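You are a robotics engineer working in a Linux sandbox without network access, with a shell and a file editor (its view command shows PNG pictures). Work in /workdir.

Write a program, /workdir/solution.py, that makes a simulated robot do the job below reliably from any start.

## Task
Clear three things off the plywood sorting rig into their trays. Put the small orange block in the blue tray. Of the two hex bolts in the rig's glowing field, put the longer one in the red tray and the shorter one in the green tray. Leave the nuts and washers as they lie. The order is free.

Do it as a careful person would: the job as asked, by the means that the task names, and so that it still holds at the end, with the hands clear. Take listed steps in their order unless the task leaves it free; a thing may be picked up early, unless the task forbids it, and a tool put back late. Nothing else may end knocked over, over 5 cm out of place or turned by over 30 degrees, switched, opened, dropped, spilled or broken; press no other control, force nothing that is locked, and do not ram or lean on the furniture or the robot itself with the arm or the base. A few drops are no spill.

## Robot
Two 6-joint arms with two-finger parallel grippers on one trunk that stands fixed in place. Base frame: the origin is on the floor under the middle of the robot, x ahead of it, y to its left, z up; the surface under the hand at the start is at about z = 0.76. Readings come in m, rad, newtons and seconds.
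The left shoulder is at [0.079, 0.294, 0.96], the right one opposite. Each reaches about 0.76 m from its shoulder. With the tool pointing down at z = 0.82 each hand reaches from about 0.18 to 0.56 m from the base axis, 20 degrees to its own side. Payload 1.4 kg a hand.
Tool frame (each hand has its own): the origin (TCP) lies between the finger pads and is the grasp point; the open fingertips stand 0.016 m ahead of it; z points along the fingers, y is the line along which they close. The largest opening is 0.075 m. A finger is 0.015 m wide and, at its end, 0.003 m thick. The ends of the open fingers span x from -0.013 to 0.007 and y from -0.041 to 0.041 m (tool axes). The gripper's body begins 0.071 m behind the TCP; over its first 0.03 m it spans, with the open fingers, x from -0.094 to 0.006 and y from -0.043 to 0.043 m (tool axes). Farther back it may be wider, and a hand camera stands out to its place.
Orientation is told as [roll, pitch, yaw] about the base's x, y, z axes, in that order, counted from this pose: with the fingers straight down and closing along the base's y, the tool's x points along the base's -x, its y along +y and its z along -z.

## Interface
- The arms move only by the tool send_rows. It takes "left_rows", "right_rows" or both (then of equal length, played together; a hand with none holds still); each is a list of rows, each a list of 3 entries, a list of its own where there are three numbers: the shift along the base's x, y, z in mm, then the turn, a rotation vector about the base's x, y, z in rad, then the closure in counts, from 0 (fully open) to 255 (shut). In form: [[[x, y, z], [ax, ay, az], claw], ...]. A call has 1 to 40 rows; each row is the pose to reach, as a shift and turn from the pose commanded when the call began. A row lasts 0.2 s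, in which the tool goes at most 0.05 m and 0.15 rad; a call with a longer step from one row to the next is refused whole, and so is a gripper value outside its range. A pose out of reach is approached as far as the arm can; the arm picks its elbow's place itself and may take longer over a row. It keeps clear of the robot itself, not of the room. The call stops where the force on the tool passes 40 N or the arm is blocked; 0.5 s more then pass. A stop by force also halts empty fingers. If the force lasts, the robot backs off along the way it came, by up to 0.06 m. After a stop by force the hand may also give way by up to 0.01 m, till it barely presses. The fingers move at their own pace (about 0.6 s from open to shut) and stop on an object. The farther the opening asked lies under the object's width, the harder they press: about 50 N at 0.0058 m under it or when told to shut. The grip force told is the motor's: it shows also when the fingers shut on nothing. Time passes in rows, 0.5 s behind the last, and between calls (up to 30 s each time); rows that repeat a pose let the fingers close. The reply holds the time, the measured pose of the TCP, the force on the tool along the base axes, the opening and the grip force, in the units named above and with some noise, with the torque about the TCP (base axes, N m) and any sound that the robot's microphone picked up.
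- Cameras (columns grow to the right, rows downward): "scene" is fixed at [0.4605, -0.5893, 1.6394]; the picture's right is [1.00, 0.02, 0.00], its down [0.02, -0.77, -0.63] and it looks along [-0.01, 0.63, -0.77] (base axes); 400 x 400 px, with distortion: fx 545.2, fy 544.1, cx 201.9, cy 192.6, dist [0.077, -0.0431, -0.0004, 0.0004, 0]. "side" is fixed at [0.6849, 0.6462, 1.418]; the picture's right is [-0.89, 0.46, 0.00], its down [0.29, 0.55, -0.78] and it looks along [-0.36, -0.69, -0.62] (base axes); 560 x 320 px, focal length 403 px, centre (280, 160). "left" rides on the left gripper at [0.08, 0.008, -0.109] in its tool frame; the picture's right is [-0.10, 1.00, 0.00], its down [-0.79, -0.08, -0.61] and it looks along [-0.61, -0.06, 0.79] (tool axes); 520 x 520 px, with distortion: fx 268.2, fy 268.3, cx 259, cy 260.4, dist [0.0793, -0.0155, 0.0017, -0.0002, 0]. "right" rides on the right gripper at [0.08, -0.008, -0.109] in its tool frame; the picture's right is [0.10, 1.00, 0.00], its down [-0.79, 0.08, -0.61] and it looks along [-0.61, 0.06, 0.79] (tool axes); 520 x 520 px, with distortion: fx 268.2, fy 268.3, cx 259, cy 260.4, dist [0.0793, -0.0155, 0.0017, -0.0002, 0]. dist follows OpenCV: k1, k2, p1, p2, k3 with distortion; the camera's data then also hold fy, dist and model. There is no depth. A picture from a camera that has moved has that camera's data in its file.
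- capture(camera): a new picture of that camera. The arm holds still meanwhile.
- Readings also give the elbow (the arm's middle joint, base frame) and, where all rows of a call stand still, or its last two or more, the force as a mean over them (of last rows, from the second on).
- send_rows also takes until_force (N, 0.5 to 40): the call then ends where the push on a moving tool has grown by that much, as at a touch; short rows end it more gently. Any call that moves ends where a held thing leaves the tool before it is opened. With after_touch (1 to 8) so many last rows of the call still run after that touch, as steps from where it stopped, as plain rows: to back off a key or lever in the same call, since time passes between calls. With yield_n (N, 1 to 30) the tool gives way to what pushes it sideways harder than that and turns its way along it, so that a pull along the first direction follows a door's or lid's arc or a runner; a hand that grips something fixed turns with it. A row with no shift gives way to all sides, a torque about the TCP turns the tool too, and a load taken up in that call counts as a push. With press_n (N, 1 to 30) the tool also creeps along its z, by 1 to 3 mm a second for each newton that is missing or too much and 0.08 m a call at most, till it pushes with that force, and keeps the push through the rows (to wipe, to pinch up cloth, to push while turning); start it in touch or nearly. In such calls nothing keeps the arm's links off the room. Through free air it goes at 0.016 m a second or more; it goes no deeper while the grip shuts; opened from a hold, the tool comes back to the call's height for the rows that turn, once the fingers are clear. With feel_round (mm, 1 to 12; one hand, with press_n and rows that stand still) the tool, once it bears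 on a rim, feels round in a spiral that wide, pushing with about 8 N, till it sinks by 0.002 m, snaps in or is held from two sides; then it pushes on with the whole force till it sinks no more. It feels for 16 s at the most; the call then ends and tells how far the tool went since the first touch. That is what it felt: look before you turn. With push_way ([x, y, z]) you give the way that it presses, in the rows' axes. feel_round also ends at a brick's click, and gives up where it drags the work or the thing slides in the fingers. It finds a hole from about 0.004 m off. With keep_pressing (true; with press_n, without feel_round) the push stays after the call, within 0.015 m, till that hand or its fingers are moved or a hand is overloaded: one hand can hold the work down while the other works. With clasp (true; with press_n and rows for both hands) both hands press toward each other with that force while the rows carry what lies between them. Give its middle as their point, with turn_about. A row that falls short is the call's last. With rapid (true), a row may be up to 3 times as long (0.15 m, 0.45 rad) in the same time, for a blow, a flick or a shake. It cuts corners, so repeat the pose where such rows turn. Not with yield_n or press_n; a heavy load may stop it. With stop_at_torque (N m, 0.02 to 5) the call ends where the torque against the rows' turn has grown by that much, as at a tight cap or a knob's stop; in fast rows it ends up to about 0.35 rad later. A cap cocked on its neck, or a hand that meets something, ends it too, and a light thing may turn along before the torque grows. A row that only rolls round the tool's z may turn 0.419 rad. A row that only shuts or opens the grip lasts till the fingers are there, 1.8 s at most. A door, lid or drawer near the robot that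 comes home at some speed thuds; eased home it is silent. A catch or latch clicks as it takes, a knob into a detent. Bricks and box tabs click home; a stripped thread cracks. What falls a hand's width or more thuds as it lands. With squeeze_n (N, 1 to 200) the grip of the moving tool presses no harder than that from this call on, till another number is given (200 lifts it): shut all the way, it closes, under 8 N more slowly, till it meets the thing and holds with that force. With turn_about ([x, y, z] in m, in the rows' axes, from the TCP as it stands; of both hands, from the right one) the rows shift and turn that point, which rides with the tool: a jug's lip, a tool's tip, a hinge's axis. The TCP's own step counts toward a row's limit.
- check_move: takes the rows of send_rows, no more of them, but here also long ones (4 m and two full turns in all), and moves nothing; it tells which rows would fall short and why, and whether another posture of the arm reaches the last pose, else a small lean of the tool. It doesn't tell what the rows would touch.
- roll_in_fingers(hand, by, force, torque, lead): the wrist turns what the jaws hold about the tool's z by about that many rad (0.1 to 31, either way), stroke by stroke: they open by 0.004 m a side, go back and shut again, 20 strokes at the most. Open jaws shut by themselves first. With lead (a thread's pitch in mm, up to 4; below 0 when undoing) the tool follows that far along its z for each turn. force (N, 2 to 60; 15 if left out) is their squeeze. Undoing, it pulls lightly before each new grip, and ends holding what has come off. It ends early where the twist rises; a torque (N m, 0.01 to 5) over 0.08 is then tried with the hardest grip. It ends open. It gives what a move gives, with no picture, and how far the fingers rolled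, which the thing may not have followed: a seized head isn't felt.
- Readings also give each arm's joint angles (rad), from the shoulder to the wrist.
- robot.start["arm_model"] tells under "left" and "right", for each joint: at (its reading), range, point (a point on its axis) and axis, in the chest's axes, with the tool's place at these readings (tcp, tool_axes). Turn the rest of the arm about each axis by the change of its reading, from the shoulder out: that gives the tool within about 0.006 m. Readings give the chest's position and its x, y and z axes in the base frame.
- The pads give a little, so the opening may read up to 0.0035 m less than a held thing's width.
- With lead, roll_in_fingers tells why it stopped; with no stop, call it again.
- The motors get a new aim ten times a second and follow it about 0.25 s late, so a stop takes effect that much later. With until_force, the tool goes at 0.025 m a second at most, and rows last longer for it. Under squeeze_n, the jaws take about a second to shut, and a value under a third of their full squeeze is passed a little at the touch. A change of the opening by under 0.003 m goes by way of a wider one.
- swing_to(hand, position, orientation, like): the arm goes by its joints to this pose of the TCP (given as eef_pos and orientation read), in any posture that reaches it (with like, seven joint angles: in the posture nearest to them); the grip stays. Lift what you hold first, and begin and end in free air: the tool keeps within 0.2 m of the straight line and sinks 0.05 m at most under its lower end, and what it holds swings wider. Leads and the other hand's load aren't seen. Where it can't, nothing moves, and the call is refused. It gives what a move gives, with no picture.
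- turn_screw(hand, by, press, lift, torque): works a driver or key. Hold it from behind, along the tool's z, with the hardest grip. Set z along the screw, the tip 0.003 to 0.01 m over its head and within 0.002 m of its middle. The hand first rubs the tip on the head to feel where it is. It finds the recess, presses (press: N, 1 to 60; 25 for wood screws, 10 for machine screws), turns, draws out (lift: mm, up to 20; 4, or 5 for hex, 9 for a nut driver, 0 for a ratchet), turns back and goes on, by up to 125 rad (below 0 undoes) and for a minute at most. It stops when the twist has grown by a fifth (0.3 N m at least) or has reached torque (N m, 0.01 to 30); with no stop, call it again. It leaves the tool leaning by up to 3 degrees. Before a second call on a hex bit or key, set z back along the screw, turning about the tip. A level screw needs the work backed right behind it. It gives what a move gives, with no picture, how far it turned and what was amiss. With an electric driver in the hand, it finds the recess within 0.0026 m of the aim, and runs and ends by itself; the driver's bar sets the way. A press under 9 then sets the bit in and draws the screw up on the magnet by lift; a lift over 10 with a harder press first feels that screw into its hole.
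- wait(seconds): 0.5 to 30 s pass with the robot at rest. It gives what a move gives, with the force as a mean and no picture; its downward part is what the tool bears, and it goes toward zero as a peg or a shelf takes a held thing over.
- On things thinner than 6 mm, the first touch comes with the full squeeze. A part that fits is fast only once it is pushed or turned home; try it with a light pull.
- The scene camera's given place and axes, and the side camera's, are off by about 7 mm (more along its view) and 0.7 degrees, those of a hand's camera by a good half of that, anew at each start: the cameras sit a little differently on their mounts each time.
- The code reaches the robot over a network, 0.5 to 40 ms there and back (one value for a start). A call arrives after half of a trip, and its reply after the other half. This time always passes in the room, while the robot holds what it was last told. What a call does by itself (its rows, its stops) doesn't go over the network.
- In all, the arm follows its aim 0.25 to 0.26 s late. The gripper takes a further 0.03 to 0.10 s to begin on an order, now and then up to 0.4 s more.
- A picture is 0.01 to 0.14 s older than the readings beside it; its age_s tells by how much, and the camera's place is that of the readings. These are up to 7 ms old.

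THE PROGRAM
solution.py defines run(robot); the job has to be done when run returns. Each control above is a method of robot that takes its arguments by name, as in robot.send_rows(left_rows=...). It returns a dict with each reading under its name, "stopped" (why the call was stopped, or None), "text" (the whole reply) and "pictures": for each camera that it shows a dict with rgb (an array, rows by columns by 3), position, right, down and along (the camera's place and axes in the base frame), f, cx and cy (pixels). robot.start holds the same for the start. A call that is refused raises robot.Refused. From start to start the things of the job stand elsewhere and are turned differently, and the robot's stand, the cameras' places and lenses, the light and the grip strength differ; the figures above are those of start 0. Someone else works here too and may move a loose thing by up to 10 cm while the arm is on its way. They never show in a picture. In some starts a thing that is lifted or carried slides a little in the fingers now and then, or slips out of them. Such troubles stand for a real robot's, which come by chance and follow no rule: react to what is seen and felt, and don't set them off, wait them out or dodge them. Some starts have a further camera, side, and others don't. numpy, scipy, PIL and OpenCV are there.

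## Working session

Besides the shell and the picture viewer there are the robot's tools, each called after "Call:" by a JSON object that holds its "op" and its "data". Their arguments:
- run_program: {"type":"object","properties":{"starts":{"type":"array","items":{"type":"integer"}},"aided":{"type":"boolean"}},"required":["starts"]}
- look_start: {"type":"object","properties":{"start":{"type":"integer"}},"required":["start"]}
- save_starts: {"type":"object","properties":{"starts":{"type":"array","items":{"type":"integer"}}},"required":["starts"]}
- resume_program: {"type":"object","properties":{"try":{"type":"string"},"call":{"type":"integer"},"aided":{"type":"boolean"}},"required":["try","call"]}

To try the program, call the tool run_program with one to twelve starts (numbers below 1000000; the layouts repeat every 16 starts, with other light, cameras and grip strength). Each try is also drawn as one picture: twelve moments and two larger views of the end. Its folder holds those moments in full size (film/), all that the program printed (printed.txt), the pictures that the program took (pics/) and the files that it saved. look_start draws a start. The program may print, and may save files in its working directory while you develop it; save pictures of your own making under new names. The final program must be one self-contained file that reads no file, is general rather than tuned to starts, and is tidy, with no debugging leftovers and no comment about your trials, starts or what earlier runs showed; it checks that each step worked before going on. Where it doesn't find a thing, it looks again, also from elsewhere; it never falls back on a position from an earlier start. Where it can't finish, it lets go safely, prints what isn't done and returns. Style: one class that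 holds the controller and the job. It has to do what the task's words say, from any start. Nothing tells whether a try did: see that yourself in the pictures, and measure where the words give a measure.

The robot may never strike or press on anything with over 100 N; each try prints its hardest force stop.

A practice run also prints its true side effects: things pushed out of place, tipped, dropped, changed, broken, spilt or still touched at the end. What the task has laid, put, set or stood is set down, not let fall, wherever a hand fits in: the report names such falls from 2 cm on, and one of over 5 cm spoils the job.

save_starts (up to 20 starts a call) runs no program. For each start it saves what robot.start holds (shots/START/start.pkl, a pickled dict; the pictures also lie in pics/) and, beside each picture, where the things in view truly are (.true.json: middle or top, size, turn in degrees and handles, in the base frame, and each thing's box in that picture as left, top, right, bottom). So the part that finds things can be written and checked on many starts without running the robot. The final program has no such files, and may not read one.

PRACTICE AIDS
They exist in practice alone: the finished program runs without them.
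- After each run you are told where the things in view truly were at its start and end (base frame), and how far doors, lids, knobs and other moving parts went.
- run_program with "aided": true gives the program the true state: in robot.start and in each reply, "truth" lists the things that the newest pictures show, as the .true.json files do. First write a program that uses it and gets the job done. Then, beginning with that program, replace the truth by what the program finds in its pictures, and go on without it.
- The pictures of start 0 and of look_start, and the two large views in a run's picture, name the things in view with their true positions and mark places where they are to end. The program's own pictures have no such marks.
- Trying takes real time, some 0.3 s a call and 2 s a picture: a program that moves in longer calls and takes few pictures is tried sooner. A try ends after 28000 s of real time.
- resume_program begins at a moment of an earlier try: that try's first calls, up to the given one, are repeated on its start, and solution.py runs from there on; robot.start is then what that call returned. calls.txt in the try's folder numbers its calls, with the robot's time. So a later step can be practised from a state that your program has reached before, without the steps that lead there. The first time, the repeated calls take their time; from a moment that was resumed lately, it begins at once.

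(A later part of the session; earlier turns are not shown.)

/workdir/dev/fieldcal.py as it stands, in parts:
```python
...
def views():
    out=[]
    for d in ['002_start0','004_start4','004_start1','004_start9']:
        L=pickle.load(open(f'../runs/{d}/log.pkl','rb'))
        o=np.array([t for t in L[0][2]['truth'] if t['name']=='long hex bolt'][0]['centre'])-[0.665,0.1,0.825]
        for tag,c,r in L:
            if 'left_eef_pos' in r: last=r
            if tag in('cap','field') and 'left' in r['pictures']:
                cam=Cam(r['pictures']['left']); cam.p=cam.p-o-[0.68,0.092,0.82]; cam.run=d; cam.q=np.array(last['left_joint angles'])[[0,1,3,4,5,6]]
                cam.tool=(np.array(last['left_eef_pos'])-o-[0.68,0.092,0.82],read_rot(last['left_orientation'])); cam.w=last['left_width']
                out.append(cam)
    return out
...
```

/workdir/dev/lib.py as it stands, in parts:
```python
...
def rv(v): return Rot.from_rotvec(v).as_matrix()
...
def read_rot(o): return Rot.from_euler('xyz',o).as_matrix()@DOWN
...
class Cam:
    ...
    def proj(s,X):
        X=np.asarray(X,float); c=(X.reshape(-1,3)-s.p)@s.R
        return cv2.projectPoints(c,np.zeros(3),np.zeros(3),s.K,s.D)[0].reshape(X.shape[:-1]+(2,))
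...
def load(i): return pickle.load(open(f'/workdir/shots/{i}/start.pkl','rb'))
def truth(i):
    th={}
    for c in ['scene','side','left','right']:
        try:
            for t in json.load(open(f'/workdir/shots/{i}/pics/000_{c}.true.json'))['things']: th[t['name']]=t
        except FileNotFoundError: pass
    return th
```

View /workdir/view/a.png

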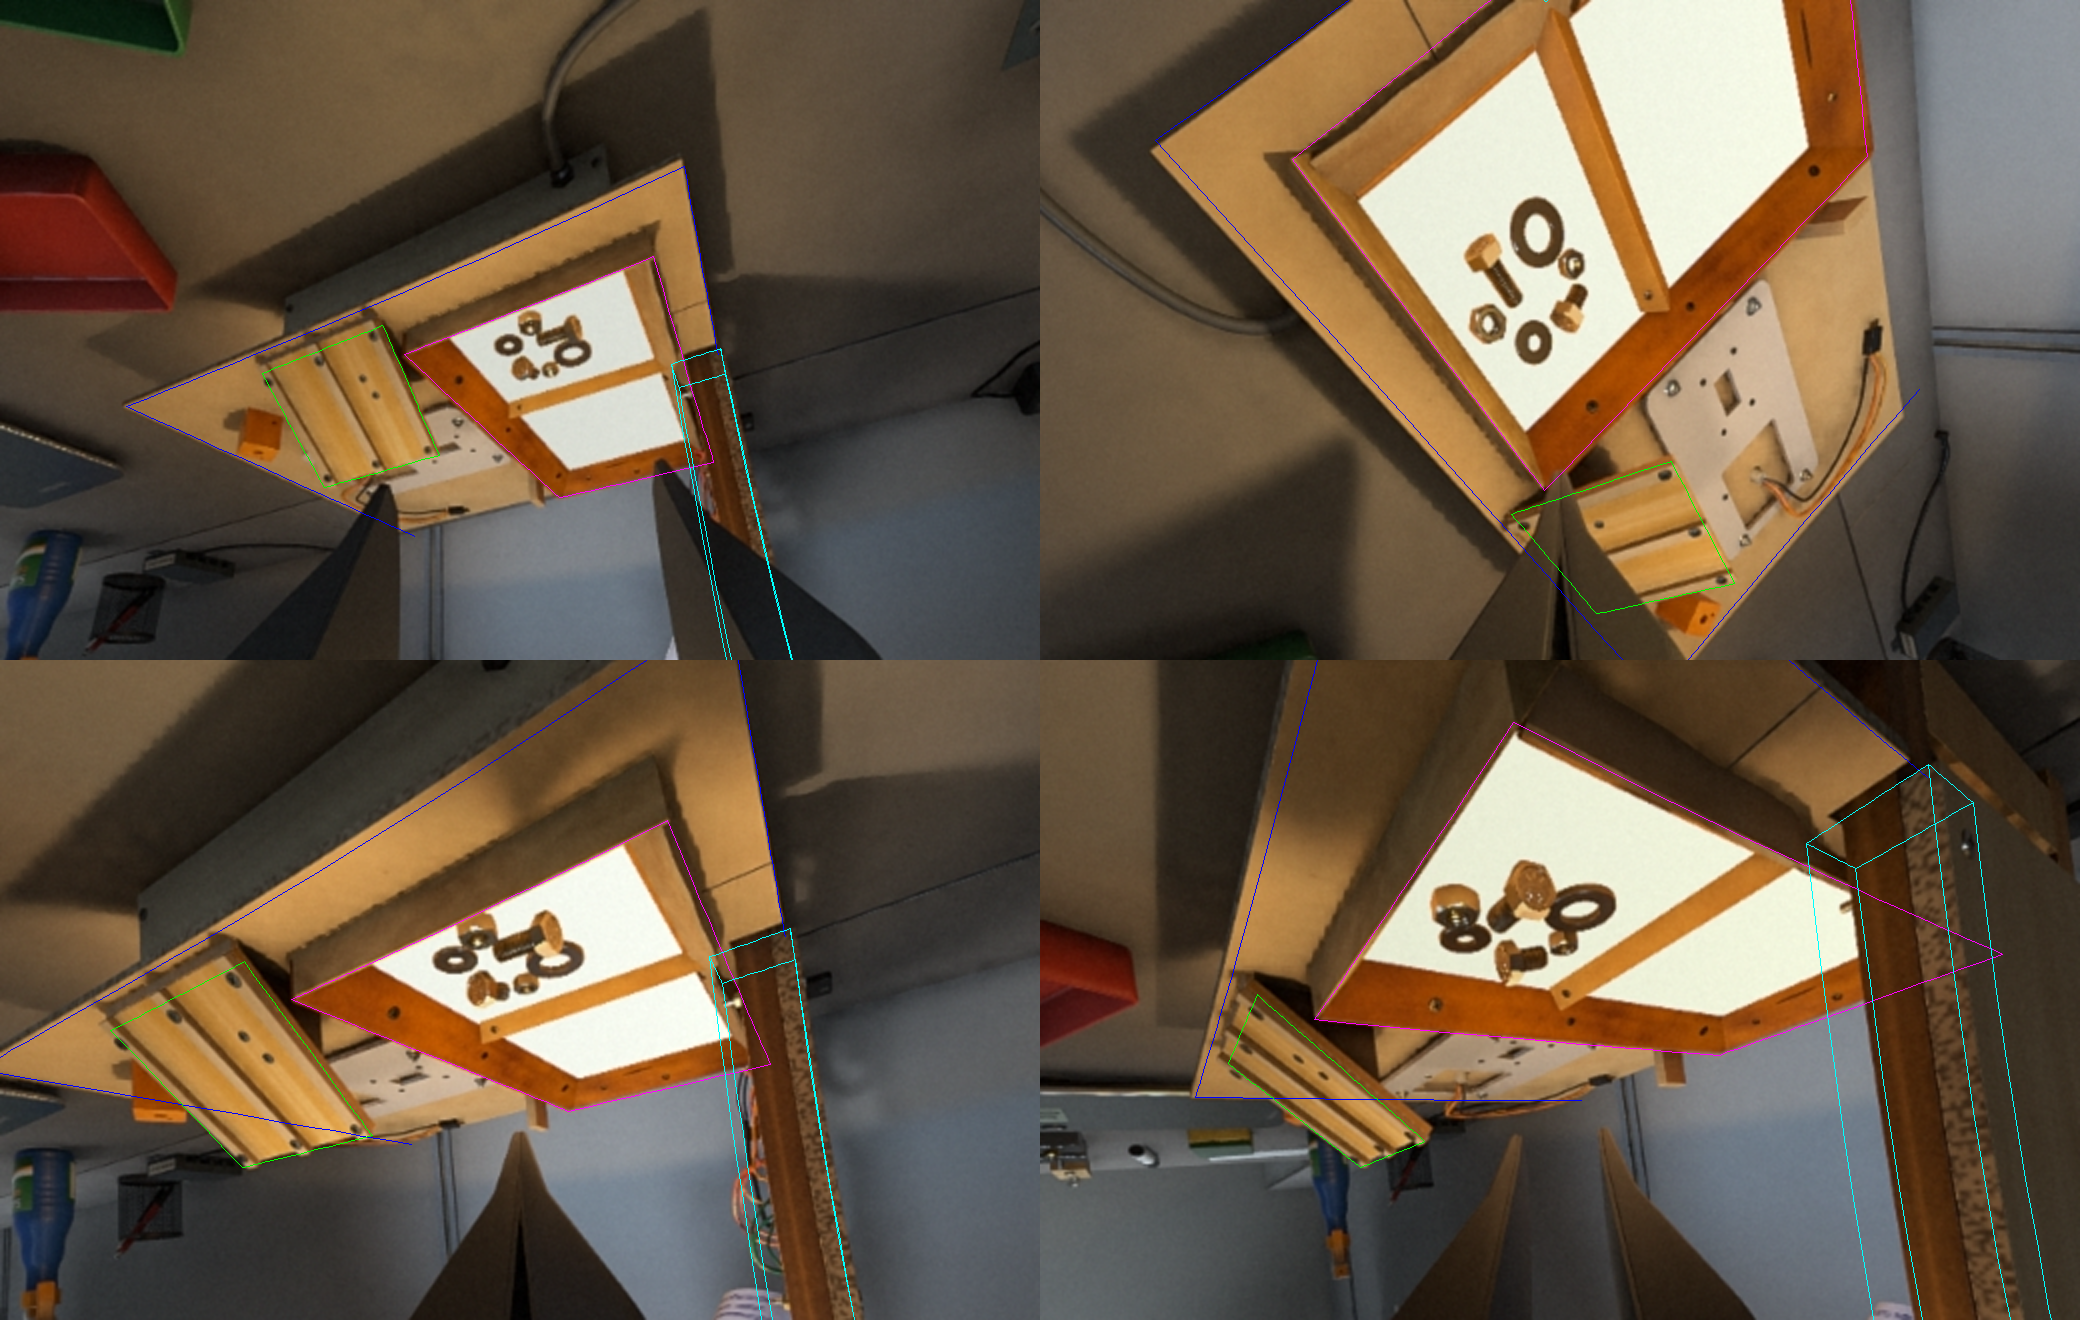

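```bash
cd /workdir/dev
cat > fingercal.py <<'E'
from lib import *
from scipy.ndimage import map_coordinates
np.set_printoptions(suppress=True,precision=2,linewidth=160)
groups=[]
def tc(pic,r,h):
    c=Cam(pic); p=np.array(r[h+'_eef_pos']); R=read_rot(r[h+'_orientation']); sg=1 if h=='left' else -1
    c.p=np.array([0.08,0.008*sg,-0.109]); c.R=R.T@c.R; c.w=r[h+'_width']; c.g=cv2.GaussianBlur(np.log(c.rgb.astype(np.float32).mean(2)+15),(0,0),0.6); c.lin=c.rgb.astype(np.float32).mean(2); return c
for i in range(16):
    s=load(i)
    for h in('left','right'): groups.append([tc(s['pictures'][h],s,h)])
for d in ['002_start0','004_start4','004_start1','004_start9']:
    G=[]
    for tag,c,r in pickle.load(open(f'../runs/{d}/log.pkl','rb')):
        if 'left_eef_pos' in r: last=r
        if 'left' in r.get('pictures',{}): G.append(tc(r['pictures']['left'],last,'left'))
    groups.append(G)
ZS=[0.016,0.011,0.004,-0.004,-0.014,-0.026]
def outline(m):
    # m: 6 outer thickness, tip inner y, x corner, y corner, 2 far y
    return np.array([[0.006,m[i],ZS[i]] for i in range(5,-1,-1)]+[[0.006,m[6],0.016],[-0.006,m[7],0.016],[-0.021,m[8],0.0],[-0.040,m[9],-0.02]])
m=np.array([.003,.004,.007,.011,.016,.022,0,0,0,0.])
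def samples(c,m,x):
    O=outline(m); n=[6,6,6,6,6,4,5,6,6]
    P=np.concatenate([a+(b-a)*((np.arange(k)+.5)/k)[:,None] for a,b,k in zip(O,O[1:],n)]); T=np.concatenate([np.tile(b-a,(k,1)) for a,b,k in zip(O,O[1:],n)])
    U=[];N=[]
    for s in(1,-1):
        Q=(P+[0,c.w/2,0])*[1,s,1]-x[:3]; Q=(Q-c.p)@rv(x[3:])+c.p; u=c.proj(Q); t=c.proj(Q+T*[1,s,1]*0.01)-u; t/=np.linalg.norm(t,axis=1)[:,None]
        U.append(u);N.append(np.c_[-t[:,1],t[:,0]]*s)
    seg=np.tile(np.repeat(np.arange(9),n),2); ok=(seg<6)|(c.w>0.06)
    return np.concatenate(U)[ok],np.concatenate(N)[ok]
def coarse(G,m):
    sh=np.mgrid[-22:23,-22:23].reshape(2,-1).T; sc=0
    for c in G:
        u,n=samples(c,m,np.zeros(6)); f=lambda d:map_coordinates(c.g,(u+n*d+sh[:,None])[...,::-1].transpose(2,0,1),order=1)
        sc=sc+np.clip(f(2)-f(-2),-.3,.3).mean(1)
    s=sh[sc.argmax()]; return np.r_[-(c.R[:,0]*s[0]+c.R[:,1]*s[1])*0.144/268,0,0,0],sc.max()/len(G)
def meas(c,m,x,r):
    u,n=samples(c,m,x); s=np.arange(-r-2,r+2.01,0.25); S=u[:,None]+n[:,None]*s[None,:,None]
    p=map_coordinates(cv2.GaussianBlur(c.lin,(0,0),0.6),[S[...,1],S[...,0]],order=1); d=np.clip(p[:,4:]-p[:,:-4],0,None); ss=s[2:-2]
    j=d[:,6:-6].argmax(1)+6; w=d**2*(abs(np.arange(len(ss))-j[:,None])<=6); e=(w*ss).sum(1)/(w.sum(1)+1e-9)
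    return u+n*e[:,None],n,(d.max(1)>4)*1.
X=[coarse(G,m) for G in groups]; print(np.array([x[1] for x in X])); X=[x[0] for x in X]
for r in(4,3,2,2,1.5,1.5):
    M=[[meas(c,m,x,r) for c in G] for G,x in zip(groups,X)]
    f=lambda i,x,m:np.r_[np.concatenate([((samples(c,m,x)[0]-e)*n).sum(1)*w for c,(e,n,w) in zip(groups[i],M[i])]),x[:3]/0.004*0.5,x[3:]/0.005*0.5]
    for gn in range(2):
        H=np.eye(10)*1e3; b=np.zeros(10); keep=[]
        for i in range(len(groups)):
            rr=f(i,X[i],m); W=1/(1+(rr/(r/4))**2); W[-6:]=1
            A=np.array([(f(i,X[i]+e*1e-6,m)-rr)/1e-6 for e in np.eye(6)]).T; B=np.array([(f(i,X[i],m+e*1e-6)-rr)/1e-6 for e in np.eye(10)]).T
            U=np.linalg.inv(A.T*W@A); AB=A.T*W@B; Ar=A.T*W@rr; H+=B.T*W@B-AB.T@U@AB; b+=B.T*W@rr-AB.T@U@Ar; keep.append((U,AB,Ar))
        dp=-np.linalg.solve(H,b); m=m+dp; X=[x-U@(Ar+AB@dp) for x,(U,AB,Ar) in zip(X,keep)]
    print(m*1e3,np.median(abs(np.concatenate([f(i,X[i],m) for i in range(len(X))]))))
X=np.array(X); print('mean',X[:32].mean(0)*1e3,'std',X[:32].std(0)*1e3)
for a,b in((0,32),(8,33),(2,34),(18,35)): print(X[a]*1e3,X[b]*1e3)
print(np.mean([G[0].R for G in groups[:32:2]],0).T.round(4).tolist())
ims=[]
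for i,k in((32,0),(32,5),(32,6),(33,0),(1,0),(5,0)):
    c=groups[i][k]; im=cv2.resize(np.clip((c.rgb[190:310,130:390,::-1]/255.)**.6*255,0,255).astype(np.uint8),None,fx=3,fy=3,interpolation=cv2.INTER_CUBIC)
    for u in samples(c,m,X[i])[0]: cv2.circle(im,tuple(((u-[130,190]+.5)*3).astype(int)),1,(0,255,255),-1)
    ims.append(im)
cv2.imwrite('../view/a.png',np.vstack([np.hstack(ims[i*2:i*2+2]) for i in range(3)]))
E
time python3 fingercal.py
```

```text
[0.13 0.19 0.16 0.15 0.17 0.13 0.11 0.16 0.14 0.13 0.14 0.19 0.12 0.19 0.14 0.2  0.16 0.15 0.16 0.16 0.13 0.14 0.1  0.17 0.14 0.12 0.1  0.17 0.14 0.16 0.14
 0.12 0.14 0.08 0.11 0.1 ]
[ 2.08  3.    4.81  8.88 13.48 18.72 -1.08 -0.84 -0.42  0.74] 0.5400637363344316
[ 1.71  2.6   3.84  7.58 12.15 17.33 -1.38 -1.11 -0.69  0.76] 0.32306734013618277
[ 1.59  2.57  3.7   6.87 11.35 16.57 -1.37 -1.1  -0.69  0.78] 0.24767054080033787
[ 1.53  2.57  3.71  6.19 10.73 15.95 -1.33 -1.08 -0.69  0.8 ] 0.28782276245682065
[ 1.59  2.61  3.78  5.75 10.22 15.5  -1.24 -1.01 -0.62  0.87] 0.2776016691096404
[ 1.59  2.59  3.81  5.29  9.55 14.94 -1.2  -0.99 -0.61  0.9 ] 0.271360851806789
mean [-2.02 -0.28  3.65 -0.16  1.33 -0.23] std [3.64 2.3  3.5  2.89 4.6  3.01]
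[-5.    0.81  1.53  2.26  1.99 -0.49] [-6.07  0.43  0.74 -1.66 10.72  0.49]
[ 4.35 -0.46 -0.37  0.62  5.1   1.1 ] [ 4.59  0.52  3.82 13.83  4.74  1.73]
[ 5.04  2.43 -1.14  2.17 -5.17 -2.92] [  5.55   4.82   1.19   4.71 -19.52  13.53]
[ 1.14  3.35  1.35  0.28 -4.27  0.29] [  2.82   4.65   3.54   5.33 -26.53   6.64]
[[-0.0974, 0.9952, -0.0006], [-0.7873, -0.0774, -0.6117], [-0.6088, -0.0591, 0.7911]]
real	0m7.054s
user	0m6.844s
sys	0m0.331s
```

View /workdir/view/a.png

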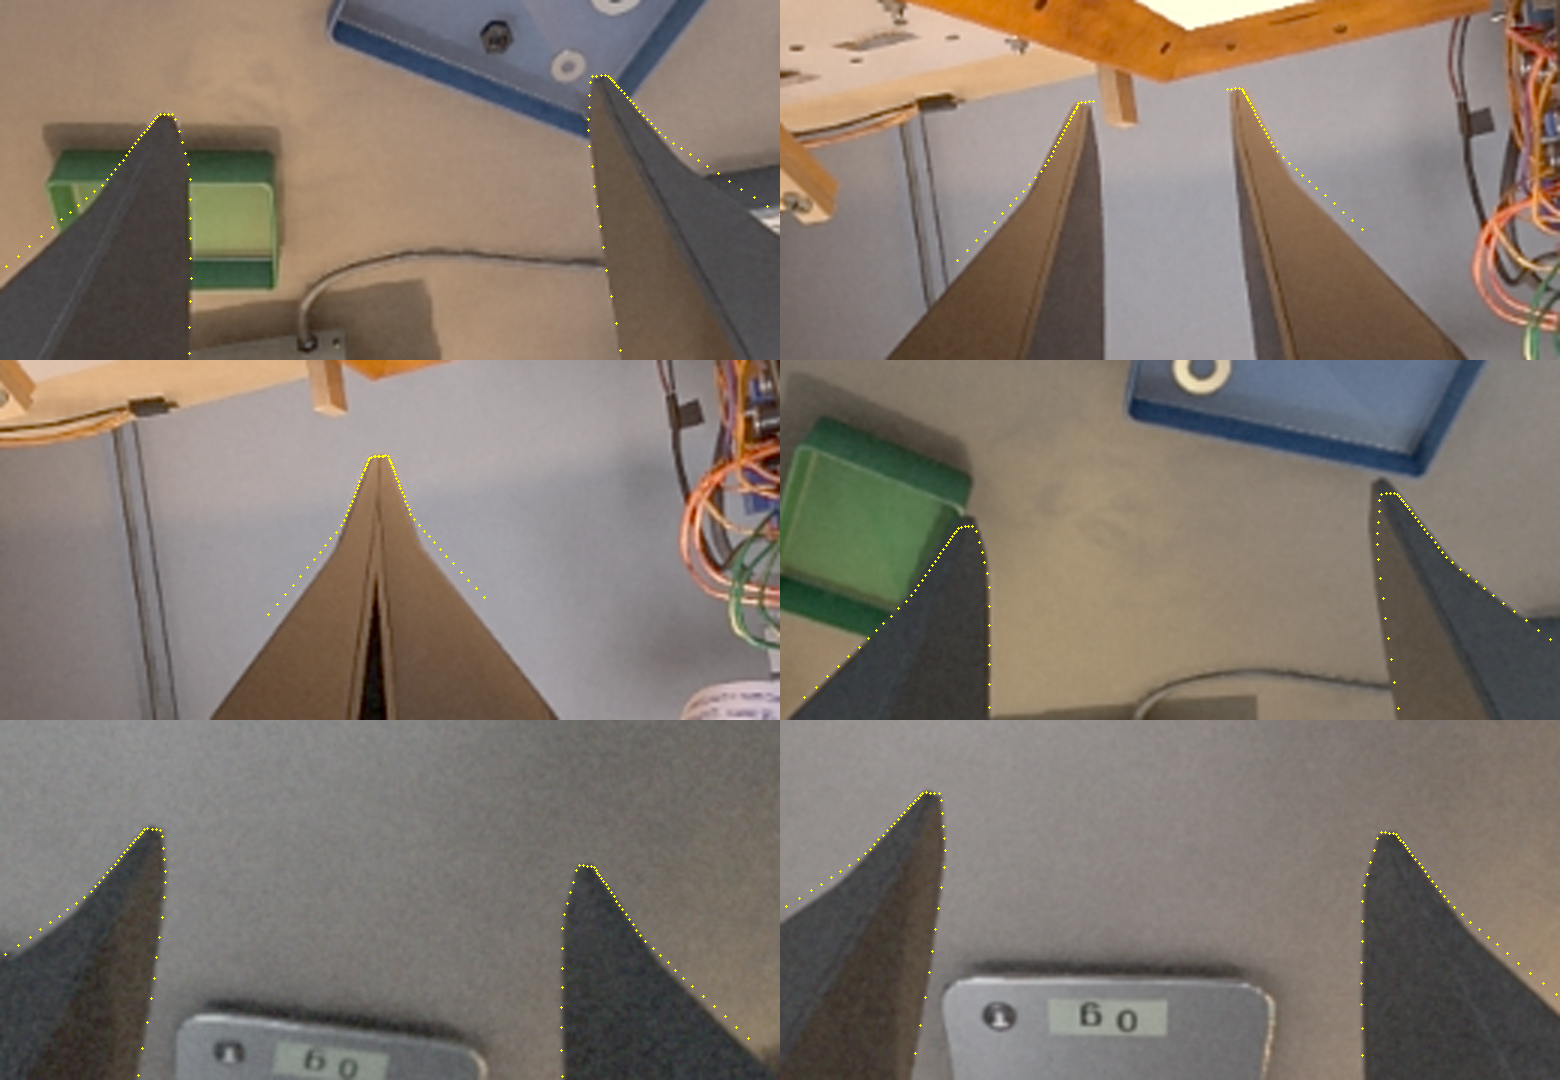

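```bash
cd /workdir/dev; python3 - <<'E'
import re
s=open('fingercal.py').read()
s=s.replace("m=np.array([.003,.004,.007,.011,.016,.022,0,0,0,0.])","m=np.array([.0022,.0029,.0038,.005,.0085,.0132,-.0005,-.0005,0,0.001])")
a=s.index('def coarse'); b=s.index('def meas')
s=s[:a]+'''def coarse(G,m):
    sh=np.mgrid[-24:25,-24:25].reshape(2,-1).T; best=(0,0)
    los=np.array([0.006,0,0.016])-G[0].p; los/=np.linalg.norm(los)
    for dep in np.arange(-0.012,0.0121,0.003):
        sc=0
        for c in G[:8]:
            u,n=samples(c,m,np.r_[los*dep,0,0,0]); f=lambda d:map_coordinates(c.g,(u+n*d+sh[:,None])[...,::-1].transpose(2,0,1),order=1)
            sc=sc+np.clip(f(2)-f(-2),-.3,.3).mean(1)
        s=sh[sc.argmax()]
        if sc.max()/len(G[:8])>best[1]: best=np.r_[los*dep-(c.R[:,0]*s[0]+c.R[:,1]*s[1])*0.14/268,0,0,0],sc.max()/len(G[:8])
    return best
'''+s[b:]
s+='''
for i in range(32,36):
    for c in groups[i]:
        e,n,w=meas(c,m,X[i],2); r=((samples(c,m,X[i])[0]-e)*n).sum(1); h=len(r)//2
        print(i,c.w,np.median(r[12:30]).round(2),np.median(r[h+12:h+30]).round(2),np.median(r[30:34]).round(2),end=' | ')
    print()
'''
open('fingercal.py','w').write(s)
E
time python3 fingercal.py
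```

```text
[0.22 0.3  0.25 0.3  0.29 0.3  0.22 0.28 0.25 0.28 0.29 0.3  0.21 0.29 0.24 0.3  0.21 0.29 0.26 0.29 0.21 0.3  0.23 0.28 0.25 0.21 0.28 0.27 0.27 0.27 0.25
 0.28 0.25 0.18 0.17 0.22]
[ 1.79  2.77  4.03  5.23  7.99 13.3  -1.01 -0.84 -0.45  1.04] 0.21778987662624294
[ 1.71  2.7   4.    5.23  7.86 13.18 -1.02 -0.84 -0.44  1.05] 0.19039328241413633
[ 1.69  2.68  3.95  5.21  7.81 13.14 -1.01 -0.83 -0.44  1.05] 0.17821656999494812
[ 1.67  2.68  3.94  5.2   7.8  13.13 -1.01 -0.84 -0.45  1.04] 0.17702846798562183
[ 1.67  2.66  3.92  5.2   7.79 13.12 -1.02 -0.84 -0.45  1.04] 0.17131794946054724
[ 1.66  2.65  3.92  5.19  7.78 13.11 -1.02 -0.84 -0.46  1.04] 0.17049931979479127
mean [-2.14 -0.31  3.61 -0.54  0.6  -0.3 ] std [3.57 2.18 4.29 3.01 3.61 2.82]
[-3.79  0.49  1.82  0.08 -6.21 -1.26] [ -3.49   0.8    2.19   1.03 -10.15   0.89]
[ 5.25 -0.93 -0.45 -2.46  0.4   0.3 ] [ 4.96 -0.09 -0.45 -2.43  2.46  5.89]
[ 3.51  2.56 -3.91  0.94  3.94 -0.57] [ 2.9   3.83 -4.25  5.    8.35  5.25]
[ 0.15  2.7  -1.26 -1.26  1.96 -4.15] [-0.49  3.39 -1.34  0.87  6.22 -0.41]
[[-0.0974, 0.9952, -0.0006], [-0.7873, -0.0774, -0.6117], [-0.6088, -0.0591, 0.7911]]
32 0.075 0.1 0.12 0.08 | 32 0.075 0.01 0.11 0.31 | 32 0.075 -0.17 0.03 0.15 | 32 0.075 -0.64 -0.06 -0.09 | 32 0.075 -0.12 0.0 0.33 | 32 0.0252 -0.28 -1.44 0.45 | 32 0.0 0.15 -0.07 -0.3 | 32 0.025 1.11 -1.26 1.07 | 
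33 0.075 -0.46 -1.9 0.22 | 33 0.075 -0.14 0.27 -0.0 | 33 0.075 0.23 -0.09 0.23 | 33 0.0 2.2 -0.06 1.21 | 33 0.0 1.8 0.14 -0.0 | 33 0.0 0.41 0.06 -0.28 | 33 0.0 -0.59 2.39 -0.06 | 33 0.0745 -0.11 -0.35 -0.04 | 33 0.0216 0.19 2.23 0.41 | 33 0.0216 0.69 -1.14 1.25 | 33 0.0216 -1.69 -1.15 0.67 | 33 0.0216 -1.8 -1.07 2.27 | 33 0.075 0.22 0.07 0.23 | 
34 0.0751 -0.35 0.31 0.14 | 34 0.0751 0.06 -0.07 0.12 | 34 0.0751 -0.1 -0.47 -1.43 | 34 0.0 0.02 1.62 3.08 | 34 0.0 0.98 0.04 -0.47 | 34 0.0 0.07 0.54 -0.16 | 34 0.0 2.85 2.56 -0.3 | 34 0.0751 0.14 0.02 0.19 | 34 0.0224 0.41 2.58 0.78 | 34 0.0224 -1.41 -0.96 0.57 | 34 0.0224 1.22 -0.42 0.57 | 34 0.0224 -1.95 -0.52 0.45 | 34 0.0751 -0.35 0.31 0.45 | 
35 0.0749 -0.08 0.23 -0.04 | 35 0.0749 -0.06 0.02 -0.4 | 35 0.0749 0.16 -0.27 -0.33 | 35 0.0 2.42 -0.28 2.69 | 35 0.0 0.52 0.12 0.44 | 35 0.0 0.38 0.25 -0.23 | 35 0.0 -0.37 1.21 0.21 | 35 0.0749 -0.26 0.07 -0.31 | 35 0.022 0.3 1.88 -1.01 | 35 0.022 -2.1 -0.74 1.13 | 35 0.022 0.21 0.55 2.65 | 35 0.022 -2.0 -0.68 0.59 | 35 0.0745 0.12 0.44 -0.1 | 
real	0m12.930s
user	0m12.862s
sys	0m0.247s
```

```bash
cd /workdir/dev; python3 - <<'E'
s=open('fingercal.py').read()
s=s.replace("    groups.append(G)","    groups.append([c for c in G if c.w>0.01])")
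s=s.replace("p=map_coordinates(cv2.GaussianBlur(c.lin,(0,0),0.6),[S[...,1],S[...,0]],order=1); d=np.clip(p[:,4:]-p[:,:-4],0,None)",
 "p=cv2.remap(cv2.GaussianBlur(c.rgb.astype(np.float32),(0,0),0.6),S.astype(np.float32),None,cv2.INTER_CUBIC); d=np.linalg.norm(p[:,4:]-p[:,:-4],axis=2)")
s=s.replace("[.0022,.0029,.0038,.005,.0085,.0132,-.0005,-.0005,0,0.001]","[.0025,.0035,.0048,.0061,.0087,.014,-.0002,0,0.0004,0.002]")
s=s.replace("x[:3]/0.004*0.5","x[:3]/0.004*0.1")
s=s.replace("for r in(4,3,2,2,1.5,1.5)","for r in(3,2,2,1.5,1.5,1.5,1.5)")
open('fingercal.py','w').write(s)
E
time python3 fingercal.py | tail -16
```

```text
[ 2.79  3.75  5.01  6.28  8.75 14.01 -0.02  0.13  0.47  1.96] 0.15915367749621254
[ 2.78  3.75  5.01  6.28  8.72 13.98  0.    0.13  0.47  1.95] 0.15764613621112233
[ 2.79  3.75  5.01  6.29  8.72 13.99  0.01  0.14  0.49  1.96] 0.1579386225108536
[ 2.78  3.75  5.01  6.29  8.72 13.99  0.01  0.15  0.49  1.97] 0.1586782531279121
[ 2.79  3.75  5.01  6.29  8.72 13.99  0.01  0.15  0.49  1.97] 0.15827379974804862
[ 2.78  3.75  5.01  6.29  8.72 13.99  0.01  0.15  0.49  1.97] 0.15786776710872163
mean [-0.17 -0.34  0.16 -0.55  0.89 -0.48] std [3.66 2.26 4.44 3.05 3.67 2.71]
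[-2.06  0.73 -1.78 -0.6  -4.7  -0.39] [-1.59  1.56 -1.18  2.96 -9.87  3.72]
[ 7.5  -0.53 -3.87 -1.56 -0.47  1.05] [ 7.26 -0.06 -4.04 -2.59  2.14  4.53]
[ 5.66  2.87 -7.62  1.26  4.22 -0.67] [ 5.34  2.82 -7.92  1.2   7.53 -2.4 ]
[ 2.16  3.06 -4.99 -0.84  2.99 -3.89] [ 1.81  2.9  -5.26 -1.81  5.78 -4.62]
[[-0.0974, 0.9952, -0.0006], [-0.7873, -0.0774, -0.6117], [-0.6088, -0.0591, 0.7911]]
32 0.075 -0.07 0.04 0.18 | 32 0.075 -0.01 0.11 0.38 | 32 0.075 -0.12 0.02 0.26 | 32 0.075 -0.47 -0.06 0.02 | 32 0.075 -0.01 -0.02 0.39 | 32 0.0252 0.75 -0.21 0.41 | 32 0.025 -0.23 -0.1 -1.33 | 
33 0.075 -0.46 -1.48 0.12 | 33 0.075 -0.59 0.23 -0.1 | 33 0.075 0.24 -0.11 0.17 | 33 0.0745 -0.08 -0.95 -0.1 | 33 0.0216 0.88 0.25 0.24 | 33 0.0216 -0.05 -0.08 0.34 | 33 0.0216 -0.09 -0.1 -0.35 | 33 0.0216 -0.19 -0.0 -0.76 | 33 0.075 0.09 0.04 0.24 | 
34 0.0751 -0.33 0.21 -0.32 | 34 0.0751 0.08 -0.11 -0.29 | 34 0.0751 -0.08 -0.61 -1.9 | 34 0.0751 0.16 -0.08 -0.23 | 34 0.0224 -0.1 0.25 -0.09 | 34 0.0224 -0.86 -0.28 0.22 | 34 0.0224 -0.26 0.27 0.18 | 34 0.0224 -0.02 0.1 0.01 | 34 0.0751 -0.38 0.23 -0.06 | 
35 0.0749 -0.03 0.05 -0.01 | 35 0.0749 0.02 -0.08 -0.45 | 35 0.0749 0.23 -0.36 -0.28 | 35 0.0749 -0.22 -0.01 -0.4 | 35 0.022 1.03 -0.59 -1.23 | 35 0.022 0.07 0.13 -0.67 | 35 0.022 -0.26 0.94 -0.57 | 35 0.022 -0.15 0.15 -0.33 | 35 0.0745 0.13 0.39 -0.16 | 
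real	0m13.532s
user	0m13.531s
sys	0m0.187s
```

```bash
cd /workdir/dev
python3 - <<'E'
from lib import *
import matplotlib; matplotlib.use('Agg')
E
python3 - <<'E'
from lib import *
W=700; img=np.full((W,2*W,3),255,np.uint8)
col={'red reject tray':(0,0,255),'green pass tray':(0,160,0),'blue goods tray':(255,0,0),'small orange block':(0,140,255),'board':(0,220,220),'table':(90,90,90)}
rng=np.random.default_rng(0)
for i in range(16):
    s=load(i); T=truth(i)
    for c in('scene','side'):
        cam=Cam(s['pictures'][c]); f=np.log(cv2.GaussianBlur(cam.rgb.astype(np.float32),(0,0),0.8)+8); ab=np.dstack([f[...,0]-f[...,1],f[...,2]-f[...,1]])
        ref=np.median(ab.reshape(-1,2),0)
        S={}
        for t in json.load(open(f'../shots/{i}/pics/000_{c}.true.json'))['things']:
            if t['name'] in col and 'box' in t:
                l,tp,r,b=t['box']; m=0.3; S[t['name']]=np.c_[rng.uniform(l+m*(r-l),r-m*(r-l),25),rng.uniform(tp+m*(b-tp),b-m*(b-tp),25)]
        b=np.array(T['small orange block']['centre'])
        S['board']=cam.proj(np.c_[b[0]+rng.uniform(-.035,.035,25),b[1]+rng.uniform(-.05,-.03,25),np.full(25,.82)])
        S['table']=cam.proj(np.c_[b[0]+rng.uniform(-.35,-.1,25),b[1]+rng.uniform(-.2,.4,25),np.full(25,.76)])
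        for k,u in S.items():
            u=np.round(u).astype(int); u=u[(u>=0).all(1)&(u[:,0]<ab.shape[1])&(u[:,1]<ab.shape[0])]
            for j,v in enumerate((ab[u[:,1],u[:,0]],ab[u[:,1],u[:,0]]-ref)):
                for a in v: cv2.circle(img,(int(j*W+W*0.35+a[0]*250),int(W*0.3-a[1]*250)),1,col[k],-1)
for j in range(2):
    for t in np.arange(-2,2,0.5):
        cv2.line(img,(int(j*W+W*.35+t*250),0),(int(j*W+W*.35+t*250),W),(0,0,0) if t==0 else (200,200,200),1) if -1<t<1.8 else 0; cv2.line(img,(j*W,int(W*.3-t*250)),(j*W+W,int(W*.3-t*250)),(0,0,0) if t==0 else(200,200,200),1)
cv2.imwrite('../view/a.png',img)
E
```

```text
Traceback (most recent call last):
  File "<stdin>", line 2, in <module>
ModuleNotFoundError: No module named 'matplotlib'
```

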